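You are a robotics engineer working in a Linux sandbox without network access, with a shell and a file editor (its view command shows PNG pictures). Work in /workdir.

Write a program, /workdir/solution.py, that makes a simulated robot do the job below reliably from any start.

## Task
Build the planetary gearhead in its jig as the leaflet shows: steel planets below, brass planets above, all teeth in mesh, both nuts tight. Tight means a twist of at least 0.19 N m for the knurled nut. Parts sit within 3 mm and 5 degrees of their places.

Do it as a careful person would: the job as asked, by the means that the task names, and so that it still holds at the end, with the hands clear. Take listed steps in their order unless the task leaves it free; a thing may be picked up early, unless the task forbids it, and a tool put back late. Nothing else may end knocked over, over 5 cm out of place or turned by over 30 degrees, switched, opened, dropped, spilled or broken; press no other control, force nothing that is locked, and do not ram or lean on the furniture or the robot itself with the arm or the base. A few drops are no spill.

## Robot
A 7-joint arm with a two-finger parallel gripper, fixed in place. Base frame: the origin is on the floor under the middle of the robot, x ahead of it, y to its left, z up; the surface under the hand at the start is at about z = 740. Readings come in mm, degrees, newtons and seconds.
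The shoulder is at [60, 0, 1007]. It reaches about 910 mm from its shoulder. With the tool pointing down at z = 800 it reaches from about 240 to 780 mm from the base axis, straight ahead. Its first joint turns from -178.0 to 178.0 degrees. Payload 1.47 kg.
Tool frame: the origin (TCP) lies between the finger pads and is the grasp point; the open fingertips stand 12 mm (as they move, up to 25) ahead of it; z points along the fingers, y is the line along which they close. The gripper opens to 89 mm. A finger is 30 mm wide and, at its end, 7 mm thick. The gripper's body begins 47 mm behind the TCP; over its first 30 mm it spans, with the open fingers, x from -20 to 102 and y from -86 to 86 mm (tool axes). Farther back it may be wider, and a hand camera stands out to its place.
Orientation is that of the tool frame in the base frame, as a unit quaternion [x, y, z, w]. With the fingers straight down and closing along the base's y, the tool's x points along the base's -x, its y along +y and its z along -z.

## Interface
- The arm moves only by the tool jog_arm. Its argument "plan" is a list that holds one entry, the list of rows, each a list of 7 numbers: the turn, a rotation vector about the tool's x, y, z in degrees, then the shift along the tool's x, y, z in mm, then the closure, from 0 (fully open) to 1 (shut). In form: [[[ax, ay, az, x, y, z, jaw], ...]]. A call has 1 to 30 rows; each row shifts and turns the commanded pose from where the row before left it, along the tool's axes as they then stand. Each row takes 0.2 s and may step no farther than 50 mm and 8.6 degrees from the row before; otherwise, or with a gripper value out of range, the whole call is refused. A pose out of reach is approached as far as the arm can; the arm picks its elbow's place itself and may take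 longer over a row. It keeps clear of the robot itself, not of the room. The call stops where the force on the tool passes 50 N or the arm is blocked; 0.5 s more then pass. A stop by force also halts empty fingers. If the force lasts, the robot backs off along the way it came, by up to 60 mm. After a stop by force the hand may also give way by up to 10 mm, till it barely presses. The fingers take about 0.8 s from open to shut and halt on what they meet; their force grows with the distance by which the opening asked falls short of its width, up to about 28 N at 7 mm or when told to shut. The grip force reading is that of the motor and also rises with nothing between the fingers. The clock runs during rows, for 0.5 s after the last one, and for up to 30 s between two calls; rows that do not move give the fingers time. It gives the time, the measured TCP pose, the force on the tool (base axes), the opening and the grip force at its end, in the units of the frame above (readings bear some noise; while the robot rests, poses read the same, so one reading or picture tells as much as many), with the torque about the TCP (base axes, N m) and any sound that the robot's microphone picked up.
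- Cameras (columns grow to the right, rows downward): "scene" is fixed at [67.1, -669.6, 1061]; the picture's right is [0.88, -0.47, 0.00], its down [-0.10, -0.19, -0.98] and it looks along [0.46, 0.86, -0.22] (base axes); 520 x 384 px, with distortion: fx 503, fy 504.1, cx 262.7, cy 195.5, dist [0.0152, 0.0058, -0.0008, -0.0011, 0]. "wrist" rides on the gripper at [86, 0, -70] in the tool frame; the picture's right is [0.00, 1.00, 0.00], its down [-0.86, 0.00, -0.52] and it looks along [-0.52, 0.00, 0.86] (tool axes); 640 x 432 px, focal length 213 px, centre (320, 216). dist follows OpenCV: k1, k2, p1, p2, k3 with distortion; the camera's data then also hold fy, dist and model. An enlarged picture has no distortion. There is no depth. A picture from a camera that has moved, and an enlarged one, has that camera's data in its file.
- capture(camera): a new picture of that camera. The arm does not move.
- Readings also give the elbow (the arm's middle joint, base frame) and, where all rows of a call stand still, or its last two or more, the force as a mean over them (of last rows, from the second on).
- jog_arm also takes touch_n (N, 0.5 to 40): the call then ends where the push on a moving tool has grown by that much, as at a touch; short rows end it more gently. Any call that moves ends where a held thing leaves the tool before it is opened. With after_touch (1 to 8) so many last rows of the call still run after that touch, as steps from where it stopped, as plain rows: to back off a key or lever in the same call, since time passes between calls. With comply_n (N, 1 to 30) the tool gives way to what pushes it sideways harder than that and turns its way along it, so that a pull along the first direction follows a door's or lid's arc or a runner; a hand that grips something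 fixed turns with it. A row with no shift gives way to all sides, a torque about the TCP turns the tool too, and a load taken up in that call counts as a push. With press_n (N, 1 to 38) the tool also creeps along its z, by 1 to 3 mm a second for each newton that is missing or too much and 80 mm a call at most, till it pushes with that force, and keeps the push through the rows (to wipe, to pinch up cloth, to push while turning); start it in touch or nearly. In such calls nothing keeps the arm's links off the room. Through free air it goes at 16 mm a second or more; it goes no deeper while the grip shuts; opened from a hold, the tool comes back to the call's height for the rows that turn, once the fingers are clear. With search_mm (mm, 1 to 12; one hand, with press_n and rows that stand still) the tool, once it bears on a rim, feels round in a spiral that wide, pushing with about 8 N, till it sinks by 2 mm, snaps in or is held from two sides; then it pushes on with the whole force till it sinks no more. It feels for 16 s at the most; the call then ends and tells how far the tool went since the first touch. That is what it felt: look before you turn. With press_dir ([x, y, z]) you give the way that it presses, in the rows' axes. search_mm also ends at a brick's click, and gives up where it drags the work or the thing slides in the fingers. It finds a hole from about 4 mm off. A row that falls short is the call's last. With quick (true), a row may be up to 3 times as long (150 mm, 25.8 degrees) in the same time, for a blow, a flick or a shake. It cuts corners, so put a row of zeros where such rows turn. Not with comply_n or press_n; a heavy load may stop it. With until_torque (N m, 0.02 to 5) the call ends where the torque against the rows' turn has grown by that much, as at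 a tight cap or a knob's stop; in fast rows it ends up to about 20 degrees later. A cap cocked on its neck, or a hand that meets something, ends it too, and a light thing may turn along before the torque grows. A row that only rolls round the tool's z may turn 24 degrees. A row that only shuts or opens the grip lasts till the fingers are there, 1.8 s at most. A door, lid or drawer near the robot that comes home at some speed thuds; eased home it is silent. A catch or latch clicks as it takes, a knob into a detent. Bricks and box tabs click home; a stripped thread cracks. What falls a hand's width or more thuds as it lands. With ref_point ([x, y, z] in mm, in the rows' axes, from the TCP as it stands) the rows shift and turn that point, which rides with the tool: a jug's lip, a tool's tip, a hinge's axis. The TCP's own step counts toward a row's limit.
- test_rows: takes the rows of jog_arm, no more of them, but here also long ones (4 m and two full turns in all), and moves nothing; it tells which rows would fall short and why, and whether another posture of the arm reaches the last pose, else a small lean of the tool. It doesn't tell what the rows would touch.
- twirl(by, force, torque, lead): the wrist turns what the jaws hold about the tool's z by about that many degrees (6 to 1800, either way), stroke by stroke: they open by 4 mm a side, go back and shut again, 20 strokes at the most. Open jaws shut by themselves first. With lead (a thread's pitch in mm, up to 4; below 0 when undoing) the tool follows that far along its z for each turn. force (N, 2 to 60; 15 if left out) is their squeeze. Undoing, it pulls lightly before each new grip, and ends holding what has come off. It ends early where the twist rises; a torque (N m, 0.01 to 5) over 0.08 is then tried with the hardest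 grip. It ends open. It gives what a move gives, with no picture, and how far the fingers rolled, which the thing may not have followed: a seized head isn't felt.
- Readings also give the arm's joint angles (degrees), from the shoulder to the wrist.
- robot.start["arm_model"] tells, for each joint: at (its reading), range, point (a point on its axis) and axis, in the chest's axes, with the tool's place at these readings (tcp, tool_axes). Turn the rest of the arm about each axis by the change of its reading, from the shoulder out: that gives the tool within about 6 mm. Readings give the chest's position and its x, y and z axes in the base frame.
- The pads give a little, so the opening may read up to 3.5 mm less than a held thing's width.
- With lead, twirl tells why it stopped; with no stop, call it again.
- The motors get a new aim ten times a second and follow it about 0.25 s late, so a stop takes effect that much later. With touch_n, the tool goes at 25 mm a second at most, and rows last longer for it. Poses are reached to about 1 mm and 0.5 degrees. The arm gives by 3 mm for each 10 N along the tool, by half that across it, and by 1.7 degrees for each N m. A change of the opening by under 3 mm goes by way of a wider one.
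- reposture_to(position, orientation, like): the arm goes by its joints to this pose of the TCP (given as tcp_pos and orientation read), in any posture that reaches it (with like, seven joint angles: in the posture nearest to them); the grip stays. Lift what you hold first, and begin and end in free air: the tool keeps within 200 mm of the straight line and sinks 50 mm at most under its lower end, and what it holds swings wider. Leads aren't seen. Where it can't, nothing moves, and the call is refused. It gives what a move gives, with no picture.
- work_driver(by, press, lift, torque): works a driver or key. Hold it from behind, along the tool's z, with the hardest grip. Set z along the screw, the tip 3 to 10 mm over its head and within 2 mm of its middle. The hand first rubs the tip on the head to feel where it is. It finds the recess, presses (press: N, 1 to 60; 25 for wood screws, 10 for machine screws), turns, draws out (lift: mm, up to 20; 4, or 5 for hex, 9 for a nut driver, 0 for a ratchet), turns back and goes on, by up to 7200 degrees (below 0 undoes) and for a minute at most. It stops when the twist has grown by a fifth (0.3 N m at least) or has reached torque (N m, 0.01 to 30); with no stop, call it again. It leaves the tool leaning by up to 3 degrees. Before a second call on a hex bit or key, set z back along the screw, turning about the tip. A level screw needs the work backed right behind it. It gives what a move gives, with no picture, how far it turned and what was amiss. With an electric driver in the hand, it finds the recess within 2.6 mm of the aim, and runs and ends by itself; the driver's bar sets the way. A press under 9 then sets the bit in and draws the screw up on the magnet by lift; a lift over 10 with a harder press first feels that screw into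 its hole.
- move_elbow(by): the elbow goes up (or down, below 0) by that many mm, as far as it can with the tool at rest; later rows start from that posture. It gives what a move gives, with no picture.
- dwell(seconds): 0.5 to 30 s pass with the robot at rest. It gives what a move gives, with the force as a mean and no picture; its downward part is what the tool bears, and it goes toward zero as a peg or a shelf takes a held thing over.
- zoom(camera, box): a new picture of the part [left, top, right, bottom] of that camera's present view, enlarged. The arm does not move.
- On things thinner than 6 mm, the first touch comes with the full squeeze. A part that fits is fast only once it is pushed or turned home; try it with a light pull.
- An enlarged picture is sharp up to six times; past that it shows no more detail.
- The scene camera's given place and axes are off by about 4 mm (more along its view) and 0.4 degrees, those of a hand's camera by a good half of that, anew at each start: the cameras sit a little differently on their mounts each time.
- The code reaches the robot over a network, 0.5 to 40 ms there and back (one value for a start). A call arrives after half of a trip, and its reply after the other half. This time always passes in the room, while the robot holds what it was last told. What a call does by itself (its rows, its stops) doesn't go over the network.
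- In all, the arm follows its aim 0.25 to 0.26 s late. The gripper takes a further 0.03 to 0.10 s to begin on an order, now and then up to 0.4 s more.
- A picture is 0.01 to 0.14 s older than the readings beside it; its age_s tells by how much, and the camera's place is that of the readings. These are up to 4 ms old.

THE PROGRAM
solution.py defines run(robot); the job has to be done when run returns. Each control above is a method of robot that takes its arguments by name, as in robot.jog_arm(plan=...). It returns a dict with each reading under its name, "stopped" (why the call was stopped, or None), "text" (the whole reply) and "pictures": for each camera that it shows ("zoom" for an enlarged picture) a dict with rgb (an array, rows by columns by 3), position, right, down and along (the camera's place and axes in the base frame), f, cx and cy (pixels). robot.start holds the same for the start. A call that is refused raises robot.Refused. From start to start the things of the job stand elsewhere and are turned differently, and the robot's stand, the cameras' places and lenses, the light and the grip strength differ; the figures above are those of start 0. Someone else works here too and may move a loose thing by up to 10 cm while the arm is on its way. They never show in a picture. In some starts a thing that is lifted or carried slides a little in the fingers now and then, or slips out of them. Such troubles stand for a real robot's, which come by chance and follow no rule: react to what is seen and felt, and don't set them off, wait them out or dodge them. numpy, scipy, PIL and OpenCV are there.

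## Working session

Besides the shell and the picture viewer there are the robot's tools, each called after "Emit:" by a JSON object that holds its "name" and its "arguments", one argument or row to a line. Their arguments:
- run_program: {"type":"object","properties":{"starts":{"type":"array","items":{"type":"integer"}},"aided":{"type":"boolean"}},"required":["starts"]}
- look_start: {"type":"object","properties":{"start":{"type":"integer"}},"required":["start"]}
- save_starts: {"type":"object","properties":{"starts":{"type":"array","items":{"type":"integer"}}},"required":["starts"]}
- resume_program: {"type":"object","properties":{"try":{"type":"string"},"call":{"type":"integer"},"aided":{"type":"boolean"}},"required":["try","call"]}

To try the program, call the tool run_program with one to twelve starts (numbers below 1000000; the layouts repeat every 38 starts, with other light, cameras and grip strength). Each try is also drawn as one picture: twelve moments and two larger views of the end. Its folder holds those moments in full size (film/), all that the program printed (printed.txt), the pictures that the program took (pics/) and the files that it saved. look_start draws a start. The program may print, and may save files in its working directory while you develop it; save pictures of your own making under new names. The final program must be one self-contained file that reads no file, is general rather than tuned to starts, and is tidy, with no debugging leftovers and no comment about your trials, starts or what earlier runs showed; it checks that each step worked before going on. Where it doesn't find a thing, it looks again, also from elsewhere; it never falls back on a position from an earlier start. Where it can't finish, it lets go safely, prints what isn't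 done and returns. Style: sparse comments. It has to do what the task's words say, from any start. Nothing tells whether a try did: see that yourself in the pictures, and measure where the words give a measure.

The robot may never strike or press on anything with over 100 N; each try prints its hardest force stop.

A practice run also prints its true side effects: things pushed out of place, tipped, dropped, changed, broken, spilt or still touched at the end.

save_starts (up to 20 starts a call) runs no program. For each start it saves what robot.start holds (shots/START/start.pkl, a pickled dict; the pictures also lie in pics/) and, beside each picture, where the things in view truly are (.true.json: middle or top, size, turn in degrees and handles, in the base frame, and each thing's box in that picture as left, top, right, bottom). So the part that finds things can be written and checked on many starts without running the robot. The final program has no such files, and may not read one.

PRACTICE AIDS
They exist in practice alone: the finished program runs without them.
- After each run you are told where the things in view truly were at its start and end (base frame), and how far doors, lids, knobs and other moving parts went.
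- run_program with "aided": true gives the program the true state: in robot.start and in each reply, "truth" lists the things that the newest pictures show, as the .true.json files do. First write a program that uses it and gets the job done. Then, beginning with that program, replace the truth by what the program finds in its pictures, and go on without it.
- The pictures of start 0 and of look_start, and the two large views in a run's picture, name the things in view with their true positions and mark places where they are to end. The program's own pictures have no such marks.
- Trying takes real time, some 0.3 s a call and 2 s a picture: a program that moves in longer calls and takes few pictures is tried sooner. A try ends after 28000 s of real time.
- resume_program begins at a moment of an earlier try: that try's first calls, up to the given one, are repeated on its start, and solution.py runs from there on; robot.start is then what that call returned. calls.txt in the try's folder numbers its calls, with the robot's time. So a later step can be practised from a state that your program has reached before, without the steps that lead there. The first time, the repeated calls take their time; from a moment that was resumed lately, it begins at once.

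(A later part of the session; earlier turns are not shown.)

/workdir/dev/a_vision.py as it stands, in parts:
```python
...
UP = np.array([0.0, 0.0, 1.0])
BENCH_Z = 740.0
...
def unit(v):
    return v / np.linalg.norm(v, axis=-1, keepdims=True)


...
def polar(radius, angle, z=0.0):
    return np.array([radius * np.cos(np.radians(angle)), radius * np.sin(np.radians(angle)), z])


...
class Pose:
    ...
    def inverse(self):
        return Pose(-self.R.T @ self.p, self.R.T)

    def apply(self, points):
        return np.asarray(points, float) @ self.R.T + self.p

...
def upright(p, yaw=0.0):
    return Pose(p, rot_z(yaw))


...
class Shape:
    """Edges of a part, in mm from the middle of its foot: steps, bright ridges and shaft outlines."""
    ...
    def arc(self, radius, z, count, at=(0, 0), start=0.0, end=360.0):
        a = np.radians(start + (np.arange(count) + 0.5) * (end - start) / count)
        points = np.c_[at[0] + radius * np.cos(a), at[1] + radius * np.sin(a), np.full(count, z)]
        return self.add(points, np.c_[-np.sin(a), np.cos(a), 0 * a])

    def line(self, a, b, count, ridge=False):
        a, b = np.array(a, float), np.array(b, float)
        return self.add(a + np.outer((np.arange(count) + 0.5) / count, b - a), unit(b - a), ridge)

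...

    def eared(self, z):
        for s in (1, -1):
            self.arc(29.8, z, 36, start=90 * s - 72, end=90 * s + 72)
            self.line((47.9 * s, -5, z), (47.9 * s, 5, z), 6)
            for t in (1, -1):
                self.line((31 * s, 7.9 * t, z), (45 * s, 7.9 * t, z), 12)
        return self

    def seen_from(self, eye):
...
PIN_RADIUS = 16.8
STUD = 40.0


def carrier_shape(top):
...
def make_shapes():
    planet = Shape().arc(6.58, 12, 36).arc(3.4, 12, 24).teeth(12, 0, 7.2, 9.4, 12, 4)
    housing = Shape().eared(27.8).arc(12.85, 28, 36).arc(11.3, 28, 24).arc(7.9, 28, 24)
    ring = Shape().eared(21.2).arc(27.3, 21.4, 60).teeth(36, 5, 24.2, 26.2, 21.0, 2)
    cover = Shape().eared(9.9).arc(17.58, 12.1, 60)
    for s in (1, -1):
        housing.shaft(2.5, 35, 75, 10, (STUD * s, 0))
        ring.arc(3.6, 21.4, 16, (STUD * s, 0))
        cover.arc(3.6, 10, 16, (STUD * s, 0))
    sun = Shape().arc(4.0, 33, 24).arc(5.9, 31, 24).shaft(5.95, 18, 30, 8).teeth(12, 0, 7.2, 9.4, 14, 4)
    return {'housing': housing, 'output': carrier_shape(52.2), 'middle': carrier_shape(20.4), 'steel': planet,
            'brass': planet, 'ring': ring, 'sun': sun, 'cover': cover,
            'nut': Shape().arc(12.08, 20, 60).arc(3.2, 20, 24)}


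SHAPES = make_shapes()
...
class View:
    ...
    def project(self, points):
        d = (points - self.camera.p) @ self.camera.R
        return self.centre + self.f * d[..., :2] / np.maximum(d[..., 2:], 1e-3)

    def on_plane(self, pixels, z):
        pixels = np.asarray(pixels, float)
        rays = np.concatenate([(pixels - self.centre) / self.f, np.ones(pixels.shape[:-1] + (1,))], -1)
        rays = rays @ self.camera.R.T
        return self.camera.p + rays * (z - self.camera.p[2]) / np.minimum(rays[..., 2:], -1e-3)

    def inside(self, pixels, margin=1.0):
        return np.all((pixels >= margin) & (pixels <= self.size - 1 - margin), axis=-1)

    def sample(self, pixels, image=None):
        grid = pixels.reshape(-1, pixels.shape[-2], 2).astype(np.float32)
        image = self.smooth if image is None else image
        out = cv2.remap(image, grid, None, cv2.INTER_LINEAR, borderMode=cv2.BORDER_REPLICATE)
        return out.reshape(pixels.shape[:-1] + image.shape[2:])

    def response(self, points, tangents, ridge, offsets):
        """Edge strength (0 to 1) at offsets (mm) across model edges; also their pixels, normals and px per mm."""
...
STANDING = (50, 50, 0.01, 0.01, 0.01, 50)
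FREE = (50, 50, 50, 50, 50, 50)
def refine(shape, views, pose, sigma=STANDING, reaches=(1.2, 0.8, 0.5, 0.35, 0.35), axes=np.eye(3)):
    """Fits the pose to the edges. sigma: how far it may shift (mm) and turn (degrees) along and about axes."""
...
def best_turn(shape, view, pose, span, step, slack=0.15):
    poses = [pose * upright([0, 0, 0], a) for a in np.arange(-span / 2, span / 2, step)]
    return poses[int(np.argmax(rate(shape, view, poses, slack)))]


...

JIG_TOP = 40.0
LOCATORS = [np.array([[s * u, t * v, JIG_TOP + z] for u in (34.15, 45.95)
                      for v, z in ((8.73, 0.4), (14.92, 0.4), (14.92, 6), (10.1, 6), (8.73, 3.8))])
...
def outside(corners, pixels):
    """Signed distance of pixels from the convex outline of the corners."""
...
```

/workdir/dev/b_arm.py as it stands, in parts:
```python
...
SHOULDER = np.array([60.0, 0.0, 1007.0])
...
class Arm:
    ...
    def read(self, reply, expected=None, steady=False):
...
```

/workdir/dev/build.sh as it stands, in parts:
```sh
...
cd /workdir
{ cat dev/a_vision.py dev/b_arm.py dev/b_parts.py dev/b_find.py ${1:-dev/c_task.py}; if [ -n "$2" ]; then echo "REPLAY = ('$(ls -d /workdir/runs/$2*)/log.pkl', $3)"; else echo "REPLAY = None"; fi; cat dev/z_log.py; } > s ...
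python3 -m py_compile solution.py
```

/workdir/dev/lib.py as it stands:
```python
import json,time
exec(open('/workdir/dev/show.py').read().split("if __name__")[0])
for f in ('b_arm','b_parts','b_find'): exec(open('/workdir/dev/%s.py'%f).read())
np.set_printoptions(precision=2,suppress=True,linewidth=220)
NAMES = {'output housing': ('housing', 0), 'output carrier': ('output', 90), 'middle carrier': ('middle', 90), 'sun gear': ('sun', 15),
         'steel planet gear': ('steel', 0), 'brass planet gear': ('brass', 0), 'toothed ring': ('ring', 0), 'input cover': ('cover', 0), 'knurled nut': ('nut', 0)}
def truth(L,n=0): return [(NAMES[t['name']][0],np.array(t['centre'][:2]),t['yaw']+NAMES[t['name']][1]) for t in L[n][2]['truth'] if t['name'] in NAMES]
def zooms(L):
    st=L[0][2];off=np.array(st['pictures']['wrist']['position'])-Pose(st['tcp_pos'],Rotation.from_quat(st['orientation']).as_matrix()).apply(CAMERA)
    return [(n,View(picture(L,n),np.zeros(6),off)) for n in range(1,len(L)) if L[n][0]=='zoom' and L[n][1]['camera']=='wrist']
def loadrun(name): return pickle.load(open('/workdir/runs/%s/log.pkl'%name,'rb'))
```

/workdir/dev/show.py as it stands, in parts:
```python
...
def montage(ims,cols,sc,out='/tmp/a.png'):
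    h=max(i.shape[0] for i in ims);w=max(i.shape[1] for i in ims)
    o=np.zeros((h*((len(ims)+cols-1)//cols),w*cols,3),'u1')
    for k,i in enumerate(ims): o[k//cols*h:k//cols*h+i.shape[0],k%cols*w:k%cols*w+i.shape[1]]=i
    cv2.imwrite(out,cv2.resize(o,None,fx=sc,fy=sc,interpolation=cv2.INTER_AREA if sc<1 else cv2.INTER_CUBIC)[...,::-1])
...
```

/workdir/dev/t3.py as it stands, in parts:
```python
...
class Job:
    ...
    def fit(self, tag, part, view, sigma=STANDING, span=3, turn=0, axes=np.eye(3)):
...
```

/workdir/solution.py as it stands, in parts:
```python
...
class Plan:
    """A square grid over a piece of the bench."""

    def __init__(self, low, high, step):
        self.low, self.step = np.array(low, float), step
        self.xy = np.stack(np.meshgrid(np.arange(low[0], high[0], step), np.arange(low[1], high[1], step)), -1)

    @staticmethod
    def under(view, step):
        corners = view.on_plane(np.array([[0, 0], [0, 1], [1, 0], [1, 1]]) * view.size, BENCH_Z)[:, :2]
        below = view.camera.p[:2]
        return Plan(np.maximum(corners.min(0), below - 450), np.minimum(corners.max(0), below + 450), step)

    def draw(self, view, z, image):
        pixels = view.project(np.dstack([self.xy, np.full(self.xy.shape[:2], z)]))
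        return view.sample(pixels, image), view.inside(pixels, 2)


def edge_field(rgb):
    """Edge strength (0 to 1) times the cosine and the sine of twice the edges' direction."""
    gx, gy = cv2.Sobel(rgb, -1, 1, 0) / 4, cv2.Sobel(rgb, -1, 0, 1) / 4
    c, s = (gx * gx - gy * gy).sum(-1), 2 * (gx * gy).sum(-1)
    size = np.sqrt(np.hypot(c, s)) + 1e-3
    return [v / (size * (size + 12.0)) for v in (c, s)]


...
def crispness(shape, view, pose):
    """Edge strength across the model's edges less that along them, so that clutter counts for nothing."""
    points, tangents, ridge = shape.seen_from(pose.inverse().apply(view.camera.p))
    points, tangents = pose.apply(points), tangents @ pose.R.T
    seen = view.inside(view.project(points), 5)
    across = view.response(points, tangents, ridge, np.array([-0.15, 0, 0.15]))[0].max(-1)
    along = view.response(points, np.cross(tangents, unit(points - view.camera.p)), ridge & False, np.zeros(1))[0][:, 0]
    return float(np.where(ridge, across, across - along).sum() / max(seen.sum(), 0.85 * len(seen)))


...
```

```bash
cd /workdir; python3 - <<'E'
import re
s=open('dev/a_vision.py').read()
s=s.replace('''    def eared(self, z):''','''    def frame(self, x0, x1, y0, y1, z):
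        for x in (x0, x1):
            self.line((x, y0 + 5, z), (x, y1 - 5, z), 16)
        for y in (y0, y1):
            self.line((x0 + 5, y, z), (x1 - 5, y, z), 32)
        return self

    def eared(self, z):''')
s=s.replace('''    return {'housing': housing,''','''    jig = Shape().arc(18.75, JIG_TOP, 48).frame(-73.5, 73.5, -46.7, 46.7, 10)
    for s in (1, -1):
        for v in (8.73, 14.92, -8.73, -14.92):
            jig.line((34.5 * s, v, JIG_TOP + 4), (45.5 * s, v, JIG_TOP + 4), 8)
    stand = Shape().arc(10.5, 24, 30).arc(6.6, 24, 20, (-80.5, 0)).frame(-108, 32, -26, 42, 23.5)
    return {'jig': jig, 'stand': stand, 'housing': housing,''')
s=s.replace("JIG_TOP = 40.0\n","").replace("STUD = 40.0\n","STUD = 40.0\nJIG_TOP = 40.0\n")
open('dev/a_vision.py','w').write(s)
E
cat > dev/b_parts.py <<'E'
# ---------------------------------------------------------------- the parts

def disc_points(radius, z, at=(0, 0), step=3.0):
    out = [[at[0], at[1], z]]
    for r in np.arange(radius, 0.1, -2 * step):
        out += [polar(r, a, z) + [at[0], at[1], 0] for a in np.linspace(0, 360, int(6.3 * r / step) + 5)[1:]]
    return np.array(out)


def box_points(x0, x1, y0, y1, z, step=4.0):
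    x, y = np.meshgrid(np.linspace(x0, x1, int((x1 - x0) / step) + 2), np.linspace(y0, y1, int((y1 - y0) / step) + 2))
    return np.c_[x.ravel(), y.ravel(), np.full(x.size, z)]


def eared_points(z):
    return np.vstack([disc_points(30, z), box_points(29, 48, -8, 8, z), box_points(-48, -29, -8, 8, z)])


def carrier_points(top):
    pins = [disc_points(2.5, top + 11.6, polar(PIN_RADIUS, a)) for a in (0, 120, 240)]
    return np.vstack([disc_points(21.3, top)] + pins)


def either_end(*angles):
    return [a + end for a in angles for end in (0, 180)]


class Kind:
    """A kind of thing; lengths in mm from the middle of its foot.

    face: height of its main face; circles: radii of round edges there; patch: radii between which it has its colour;
    period: the turn after which it looks the same; usual: how crisply its model fits as a rule; tops: upper surface;
    width: between the fingers; tip: height of the fingertips; grips: headings of the hand.
    """

    def __init__(self, name, label, count, colour, face, circles, patch, period, usual, tops,
                 width=0.0, tip=0.0, grips=()):
        self.label, self.count, self.colour, self.face = label, count, colour, face
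        self.circles, self.patch, self.period, self.usual, self.tops = circles, patch, period, usual, tops
        self.width, self.tip, self.grips = width, tip, grips
        self.name, self.shape = name, SHAPES[name]
        self.radius = float(np.hypot(tops[:, 0], tops[:, 1]).max())
        self.height = float(tops[:, 2].max())


ANY = list(range(0, 360, 15))
BETWEEN_TEETH = list(range(15, 360, 30))
CLEAR_OF_EARS = either_end(0, 12, -12, 24, -24, 36, -36)
STUD_TOPS = np.vstack([disc_points(3, 95, (s * STUD, 0)) for s in (1, -1)])
PLANET_TOPS = disc_points(9.65, 12, step=2)

JIG = Kind('jig', 'jig', 1, 'grey', JIG_TOP, (18.75,), (20, 24), 180, 0.4,
           np.vstack([box_points(-49, 49, -25.5, 25.5, JIG_TOP), box_points(-73.5, 73.5, -47, 47, 13),
                      box_points(34, 46, -15, 15, JIG_TOP + 6), box_points(-46, -34, -15, 15, JIG_TOP + 6)]))
STAND = Kind('stand', 'carrier stand', 1, 'blue', 24, (10.5,), (14, 22), 360, 0.5, box_points(-108, 32, -26, 42, 24))
HOUSING = Kind('housing', 'output housing', 1, 'blue', 28, (29.8, 12.85, 7.9), (17, 27), 180, 0.37,
               np.vstack([eared_points(28), STUD_TOPS]), 60, 17, either_end(0, 10, -10))
OUTPUT = Kind('output', 'output carrier', 1, 'grey', 52.2, (21.0,), (2, 12), 120, 0.3,
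              carrier_points(52.2), 42.6, 46, ANY)
MIDDLE = Kind('middle', 'middle carrier', 1, 'grey', 20.4, (21.0,), (2, 12), 120, 0.32,
              carrier_points(20.4), 42.6, 15, ANY)
STEEL = Kind('steel', 'steel planet', 3, 'grey', 12, (6.58, 3.4), (4.2, 5.8), 30, 0.4,
             PLANET_TOPS, 19, 4.5, BETWEEN_TEETH)
BRASS = Kind('brass', 'brass planet', 3, 'brass', 12, (6.58, 3.4), (4.2, 5.8), 30, 0.45,
             PLANET_TOPS, 19, 4.5, BETWEEN_TEETH)
RING = Kind('ring', 'toothed ring', 2, 'grey', 21.4, (29.8, 27.3), (28.2, 29), 180, 0.46,
            eared_points(21.5), 60, 6, CLEAR_OF_EARS)
SUN = Kind('sun', 'sun gear', 1, 'grey', 32, (5.6,), (0.5, 3), 30, 0.3,
           np.vstack([disc_points(9.65, 14), disc_points(6, 33)]), 12, 18, ANY)
COVER = Kind('cover', 'input cover', 1, 'blue', 11, (29.8, 17.58), (20, 27), 180, 0.47,
             np.vstack([eared_points(10), disc_points(17.6, 12)]), 60, 2, CLEAR_OF_EARS)
NUT = Kind('nut', 'knurled nut', 2, 'brass', 20, (12.08, 3.2), (4.5, 10.5), 15, 0.5, disc_points(12.5, 20), 25, 9, ANY)
PARTS = (HOUSING, OUTPUT, MIDDLE, STEEL, BRASS, RING, SUN, COVER, NUT)


class Part:
    """fit: 1 where its model fits the pictures as well as usual."""

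    def __init__(self, kind, pose, fit=1.0):
        self.kind, self.pose, self.fit = kind, pose, fit

    @property
    def face(self):
        return self.pose.apply(UP * self.kind.face)

    @property
    def tops(self):
        return self.pose.apply(self.kind.tops)

    def hides(self, point, view):
        """Whether the point lies within the part's outline in the view."""
        tops = self.kind.tops[self.kind.tops[:, 2] < self.kind.face + 15]
        body = np.vstack([tops, tops * ([0.3, 0.3, 0] if self.kind in (OUTPUT, MIDDLE) else [1, 1, 0])])
        return outside(view.project(self.pose.apply(body)), view.project(point[None]))[0] < 0


E
cat > dev/b_find.py <<'E'
# ---------------------------------------------------------------- finding things

class Plan:
    """A square grid over a piece of the bench."""

    def __init__(self, low, high, step):
        self.step = step
        self.xy = np.stack(np.meshgrid(np.arange(low[0], high[0], step), np.arange(low[1], high[1], step)), -1)

    @staticmethod
    def under(view, step):
        corners = view.on_plane(np.array([[0, 0], [0, 1], [1, 0], [1, 1]]) * view.size, BENCH_Z)[:, :2]
        below = view.camera.p[:2]
        return Plan(np.maximum(corners.min(0), below - 380), np.minimum(corners.max(0), below + 380), step)

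    def at(self, z):
        return np.dstack([self.xy, np.broadcast_to(z, self.xy.shape[:2])])

    def draw(self, view, z, image):
        pixels = view.project(self.at(z))
        return view.sample(pixels, image), view.inside(pixels, 2)


def edge_field(rgb):
    """Edge strength (0 to 1) times the cosine and the sine of twice the edges' direction."""
    gx, gy = cv2.Sobel(rgb, -1, 1, 0) / 4, cv2.Sobel(rgb, -1, 0, 1) / 4
    c, s = cv2.transform(gx * gx - gy * gy, np.ones((1, 3))), cv2.transform(gx * gy, np.full((1, 3), 2.0))
    size = np.sqrt(cv2.magnitude(c, s)) + 1e-3
    return [v / (size * (size + 12.0)) for v in (c, s)]


def circle_score(field, radii):
    n = int(max(radii)) + 3
    x, y = np.meshgrid(np.arange(-n, n + 1.0), np.arange(-n, n + 1.0))
    band = sum(np.exp(-((np.hypot(x, y) - r) / 0.7) ** 2) / np.sqrt(r) for r in radii)
    band, turn = band / band.sum(), 2 * np.arctan2(y, x)
    return sum(cv2.filter2D(f, -1, (band * w).astype(np.float32), borderType=cv2.BORDER_CONSTANT)
               for f, w in zip(field, (np.cos(turn), np.sin(turn))))


def colour_name(rgb):
    r, g, b = rgb + 6.0
    if r > 1.22 * b and r > 0.92 * g:
        return 'brass'
    if b > 1.22 * max(r, g):
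        return 'blue'
    return 'green' if g > 1.2 * r and g > b else 'grey'


def has_colour(view, kind, pose):
    points = [polar(r, a, kind.face) for r in np.linspace(*kind.patch, 3) for a in range(5, 360, 20)]
    return colour_name(np.median(view.sample(view.project(pose.apply(points))), axis=0)) == kind.colour


def crispness(shape, view, pose):
    """Edge strength across the model's edges less that along them, so that clutter counts for nothing."""
    points, tangents, ridge = shape.seen_from(pose.inverse().apply(view.camera.p))
    points, tangents = pose.apply(points), tangents @ pose.R.T
    seen = view.inside(view.project(points), 5)
    across = view.response(points, tangents, ridge, np.array([-0.15, 0, 0.15]))[0].max(-1)
    along = view.response(points, np.cross(tangents, unit(points - view.camera.p)), ridge & False, np.zeros(1))[0]
    return float((np.where(ridge, across, across - along[:, 0]) * seen).sum() / max(seen.sum(), 0.7 * len(seen)))


def shows(view, part):
    """Whether the view takes in the part's middle, from steeply enough."""
    rim = part.face + [polar(min(part.kind.radius, 22), a) for a in range(0, 360, 60)]
    return view.inside(view.project(rim), 3).all() and unit(view.camera.p - part.face)[2] > 0.74


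def candidates(view, kinds, foot, least):
    """Things of these kinds that the round edges and the colours in the view suggest."""
    plan, fields, out = Plan.under(view, 0.7), {}, []
    for kind in kinds:
        z = foot + round(kind.face)
        if z not in fields:
            rgb, seen = plan.draw(view, z, view.smooth)
            fields[z] = [f * seen for f in edge_field(rgb)]
        score = circle_score(fields[z], np.array(kind.circles) / plan.step)
        peaks = np.argwhere((score >= cv2.dilate(score, np.ones((15, 15)))) & (score > least))
        parts = [Part(kind, upright([*plan.xy[i, j], foot]), score[i, j]) for i, j in peaks]
        parts = [p for p in parts if shows(view, p) and has_colour(view, kind, p.pose)]
        out += sorted(parts, key=lambda p: -p.fit)[:kind.count + 5]
    return out


def judge(part, views, sigma=STANDING, reaches=(1.2, 0.8, 0.5)):
    """Fits the part to all views that show it, and rates the fit."""
    shape, views = part.kind.shape, [v for v in views if shows(v, part)]
    if not views:
        return Part(part.kind, part.pose, 0.0)
    pose, _ = refine(shape, views, part.pose, sigma, reaches)
    fits = [crispness(shape, v, pose) * has_colour(v, part.kind, pose) for v in views]
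    return Part(part.kind, pose, (np.mean(fits) * 0.8 + max(fits) * 0.2) / part.kind.usual)


def recognise(views, kinds, foot, known=(), propped=False):
    """Rated guesses at the things in the views; a propped thing may stand a little raised and tilted."""
    out = list(known)
    for view in views:
        for part in candidates(view, kinds, foot, 0.3 if propped else 0.38):
            kind = part.kind
            if any(p.kind is kind and p.fit > 0.7 and np.linalg.norm(p.pose.p - part.pose.p) < 4 for p in out):
                continue
            part.pose = best_turn(kind.shape, view, part.pose, kind.period, min(3.0, 90 / kind.radius), 0.3)
            if propped:
                part = judge(part, [view], (50, 50, 5, 5, 5, 50), (2.0, 1.2, 0.8, 0.5))
            if crispness(kind.shape, view, part.pose) > 0.25 * kind.usual:
                out.append(judge(part, views, FREE, (3.0, 2.0, 1.2, 0.8, 0.5)) if propped else judge(part, views))
    return out


def sort_out(guesses, views, counts):
    """The best guesses that do not explain the same spot, no more of a kind than there are."""
    out = []
    for part in sorted(guesses, key=lambda p: -p.fit):
        view = min(views, key=lambda v: np.linalg.norm(v.camera.p - part.face))
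        near = [p for p in out if np.linalg.norm(p.face - part.face) < 150]
        if (part.fit > 0.5 and sum(p.kind is part.kind for p in out) < counts[part.kind]
                and not any(p.hides(part.face, view) or part.hides(p.face, view) for p in near)):
            out.append(part)
    return out


class Ground:
    """Where bare bench has been seen, and the tall things (leaflet, bin) behind it."""

    def __init__(self):
        self.plan = Plan((150, -750), (1100, 750), 2.0)
        self.bare = np.zeros(self.plan.xy.shape[:2], bool)
        self.yellow = self.bare.copy()
        self.tall = np.zeros((0, 3))

    def add(self, views):
        for view in views:
            rgb, seen = self.plan.draw(view, BENCH_Z, cv2.GaussianBlur(view.smooth, (0, 0), 1.0) + 10)
            rough = cv2.morphologyEx(np.log(rgb), cv2.MORPH_GRADIENT, np.ones((3, 3))).max(-1) > 0.16
            count, patch = cv2.connectedComponents((seen & ~rough).astype(np.uint8), connectivity=4)
            green = (rgb[..., 1] > 1.2 * rgb[..., 0]) & (rgb[..., 1] > rgb[..., 2])
            size, greens = np.bincount(patch.ravel(), minlength=count), np.bincount(patch[green], minlength=count)
            self.bare |= ((size > 500) & (greens > 0.25 * size))[patch] & (patch > 0)
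            self.yellow |= seen & (rgb[..., :2].min(-1) > 1.7 * rgb[..., 2])
        disc = cv2.getStructuringElement(cv2.MORPH_ELLIPSE, (31, 31))
        covered = cv2.morphologyEx((~self.bare).astype(np.uint8), cv2.MORPH_OPEN, disc)
        _, blob = cv2.connectedComponents(covered)
        behind = (blob == blob[len(blob) // 2, -1]) & (np.linalg.norm(self.plan.xy - SHOULDER[:2], axis=-1) > 650)
        inward = cv2.distanceTransform(behind.astype(np.uint8), cv2.DIST_L2, 5) * self.plan.step
        height = np.minimum(2.3 * inward, 300)
        walls = cv2.morphologyEx((self.yellow & behind).astype(np.uint8), cv2.MORPH_OPEN, np.ones((7, 7)))
        height = np.maximum(height, 110.0 * cv2.dilate(walls, np.ones((9, 9))))
        self.tall = self.plan.at(BENCH_Z + height)[::3, ::3][((height > 0) & (inward < 150))[::3, ::3]]


E
python3 - <<'E'
s=open('/workdir/dev/lib.py').read()
if 'KINDS=' not in s:
    s+="\nKINDS={k.name:k for k in PARTS+(JIG,STAND)}\n"
open('/workdir/dev/lib.py','w').write(s)
E
cat > /tmp/e.py <<'E'
import sys
exec(open('/workdir/dev/lib.py').read())
cv2.setNumThreads(1)
ims=[]
for s in map(int,sys.argv[2:]):
    L,F=loadrun('012_start%d'%s);T=truth(L);V=[v for n,v in zooms(L)]
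    t=time.time()
    kinds=PARTS+(JIG,STAND)
    G=recognise(V,kinds,BENCH_Z+.4)
    P=sort_out(G,V,{k:k.count for k in kinds})
    for k in kinds:
        if sum(p.kind is k for p in P)<k.count:
            print('  second pass',k.name)
            G=recognise(V,[k],BENCH_Z+8,G,True)
            P=sort_out(G,V,{k:k.count for k in kinds})
    t=time.time()-t
    g=Ground();g.add(V)
    def err(p): return min([np.linalg.norm(c-p.pose.p[:2]) for k,c,y in T if k==p.kind.name] or [-1])
    print(s,'%.0fs'%t,len(G),len(P),' '.join('%s %.2f%s'%(p.kind.name[:3],p.fit,'' if 0<=err(p)<4 else '(%.0f)'%err(p)) for p in P))
    print('    false',' '.join('%s %.2f'%(p.kind.name[:3],p.fit) for p in sorted(G,key=lambda p:-p.fit) if p.fit>.5 and not any(q.kind is p.kind and np.linalg.norm(q.pose.p-p.pose.p)<4 for q in P)),flush=True)
    im=np.zeros(g.bare.shape+(3,),'u1');im[g.bare]=(0,90,0)
    for q in g.tall: 
        i,j=int((q[1]+750)/2),int((q[0]-150)/2);im[i:i+3,j:j+3]=(min(255,80+(q[2]-740)*.6),0,60)
    for p in P:
        for q in p.tops: im[int((q[1]+750)/2),int((q[0]-150)/2)]=255
    ims.append(np.ascontiguousarray(im.transpose(1,0,2)[::-1,::-1]))
montage(ims,3,.7,sys.argv[1])
E
export OMP_NUM_THREADS=1 OPENBLAS_NUM_THREADS=1; python3 /tmp/e.py /tmp/a.png 0 1 2 3 4 5 > /tmp/o1 & python3 /tmp/e.py /tmp/b.png 6 7 8 9 10 11 > /tmp/o2; wait; cat /tmp/o1 /tmp/o2
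```

```text
0 26s 102 17 nut 1.31 jig 1.27(-1) sta 1.18(-1) hou 1.17 rin 1.15 nut 1.15 out 1.12 cov 1.04 mid 0.99 ste 0.98 bra 0.96 bra 0.91 bra 0.78 ste 0.74 sun 0.72 rin 0.67 ste 0.64
    false sun 0.77 sun 0.68 sun 0.65 out 0.60 sun 0.59 out 0.58 mid 0.55 mid 0.55 ste 0.55 mid 0.55 mid 0.54 sun 0.53 hou 0.51
1 26s 101 17 jig 1.44(-1) ste 1.38 ste 1.19 cov 1.18 rin 1.11 sta 1.08(-1) ste 1.05 rin 1.05 hou 0.96 out 0.95 nut 0.91 mid 0.89 bra 0.88 sun 0.82 nut 0.79 bra 0.63 bra 0.63
    false sun 1.14 mid 0.86 sun 0.79 hou 0.78 ste 0.64 ste 0.62 sun 0.54 ste 0.53 sun 0.53 out 0.52 sun 0.52 sun 0.51 out 0.51
2 26s 105 17 jig 1.32(-1) nut 1.25 bra 1.24 out 1.21 rin 1.20 sta 1.16(-1) nut 1.15 hou 1.13 ste 1.01 bra 0.95 ste 0.95 bra 0.92 ste 0.90 mid 0.88 rin 0.87 cov 0.81 sun 0.77(272)
    false sun 0.82 ste 0.63 sun 0.62 out 0.62 mid 0.61 mid 0.61 ste 0.61 nut 0.61 nut 0.61 sun 0.60 sun 0.59 sun 0.58 mid 0.58 mid 0.57 out 0.55 ste 0.52 out 0.51 ste 0.51
3 24s 99 17 jig 1.39(-1) nut 1.26(5) sta 1.22(-1) bra 1.08(5) rin 1.01(5) ste 0.98(6) out 0.93(5) ste 0.93(5) nut 0.92(5) cov 0.91(5) hou 0.82(6) mid 0.76(6) ste 0.75(6) bra 0.74(6) rin 0.73(5) sun 0.56(465) bra 0.52(6)
    false sun 0.90 sun 0.88 sun 0.73 sun 0.71 hou 0.70 mid 0.69 mid 0.68 nut 0.59 sun 0.58 sun 0.58 nut 0.57 out 0.57 sun 0.54 sun 0.53 out 0.51 out 0.50 ste 0.50 ste 0.50
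4 22s 93 17 ste 1.40 ste 1.38(5) jig 1.37(-1) sta 1.13(-1) rin 1.06(4) out 1.03 rin 0.96 cov 0.96 mid 0.91(4) ste 0.89(6) hou 0.86 sun 0.79 nut 0.76 nut 0.73(5) bra 0.72 bra 0.71 bra 0.67
    false sun 0.98 out 0.97 sun 0.87 sun 0.83 sun 0.81 sun 0.77 hou 0.76 sun 0.70 sun 0.70 sun 0.69 out 0.65 mid 0.64 mid 0.63 out 0.60 sun 0.59 mid 0.59 mid 0.59 sun 0.56 out 0.54 ste 0.54 sun 0.51 out 0.51 ste 0.50
5 23s 91 17 jig 1.44(-1) hou 1.24 bra 1.18 sta 1.09(-1) bra 1.08 cov 1.07 out 1.04 nut 1.01 bra 0.99 mid 0.96 rin 0.95 ste 0.91 rin 0.89 ste 0.83 ste 0.78 sun 0.73 nut 0.71(4)
    false mid 0.81 sun 0.79 hou 0.71 ste 0.57 out 0.55 out 0.54 ste 0.54 sun 0.54 sun 0.53 out 0.51 sun 0.50
6 28s 88 17 jig 1.39(-1) nut 1.24 bra 1.22 cov 1.07 ste 1.06 hou 1.00 rin 0.99(4) mid 0.98 sta 0.95(-1) ste 0.93 nut 0.93 out 0.86 rin 0.82 ste 0.76(4) bra 0.74 sun 0.72 bra 0.55
    false sun 0.82 sun 0.76 mid 0.61 mid 0.60 out 0.57 sun 0.57 out 0.55 hou 0.54 sun 0.54 sun 0.53 out 0.53 sun 0.50
7 27s 92 17 jig 1.36(-1) hou 1.30 rin 1.15 ste 1.06 cov 1.05 ste 1.05 sun 0.97 out 0.89 sta 0.89(-1) nut 0.79 rin 0.78 mid 0.76 bra 0.76 nut 0.76 ste 0.72 bra 0.71 bra 0.59
    false hou 0.88 sun 0.81 sun 0.72 sun 0.70 sun 0.67 mid 0.62 mid 0.61 sun 0.59 sun 0.59 ste 0.57 sun 0.57 out 0.55 sun 0.54 mid 0.50 out 0.50
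  second pass nut
8 30s 91 16 ste 1.45 jig 1.14(-1) rin 1.10 bra 1.10 rin 1.09 hou 1.02 out 0.95(4) ste 0.89 sta 0.88(-1) cov 0.86 bra 0.80 nut 0.80(4) sun 0.76 bra 0.66 mid 0.62(8) ste 0.57(5)
    false sun 0.83 sun 0.79 nut 0.74 sun 0.73 sun 0.72 nut 0.70 hou 0.69 nut 0.64 nut 0.62 nut 0.61 ste 0.60 out 0.60 mid 0.55 out 0.54 mid 0.51 mid 0.51 ste 0.50 mid 0.50
9 22s 80 17 jig 1.49(-1) ste 1.34 sta 1.16(-1) rin 1.04 bra 0.95 mid 0.95 rin 0.93 ste 0.92 nut 0.92 bra 0.91 bra 0.85 out 0.85 sun 0.82 nut 0.81 ste 0.76 cov 0.75 hou 0.74
    false mid 0.98 sun 0.80 sun 0.76 sun 0.72 sun 0.68 out 0.61 out 0.61 out 0.61 sun 0.59 sun 0.55 sun 0.54 out 0.52 sun 0.52 ste 0.52
  second pass middle
10 26s 90 17 ste 1.47 jig 1.32(-1) nut 1.26 sta 1.13(-1) rin 1.11 bra 1.07 bra 0.97 mid 0.94 cov 0.87 sun 0.81(113) out 0.80 bra 0.78 rin 0.75 ste 0.71 hou 0.64 ste 0.54 nut 0.52
    false sun 0.82 out 0.80 sun 0.77 sun 0.76 sun 0.76 mid 0.75 hou 0.70 mid 0.68 mid 0.65 out 0.60 sun 0.60 mid 0.59 sun 0.59 out 0.58 mid 0.57 nut 0.55 nut 0.55 nut 0.54 ste 0.53 sun 0.52 nut 0.52 mid 0.51
11 22s 87 17 cov 1.15 rin 1.09 jig 1.02(-1) nut 0.88 sta 0.88(-1) rin 0.85 ste 0.79 ste 0.79(5) nut 0.79 hou 0.73(6) mid 0.71 sun 0.68 bra 0.65 bra 0.64 ste 0.64 bra 0.62 out 0.61(4)
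    false hou 0.76 sun 0.73 sun 0.69 out 0.64 sun 0.58 mid 0.58 sun 0.57 mid 0.57 sun 0.56 out 0.56 ste 0.55 mid 0.54 out 0.50
```

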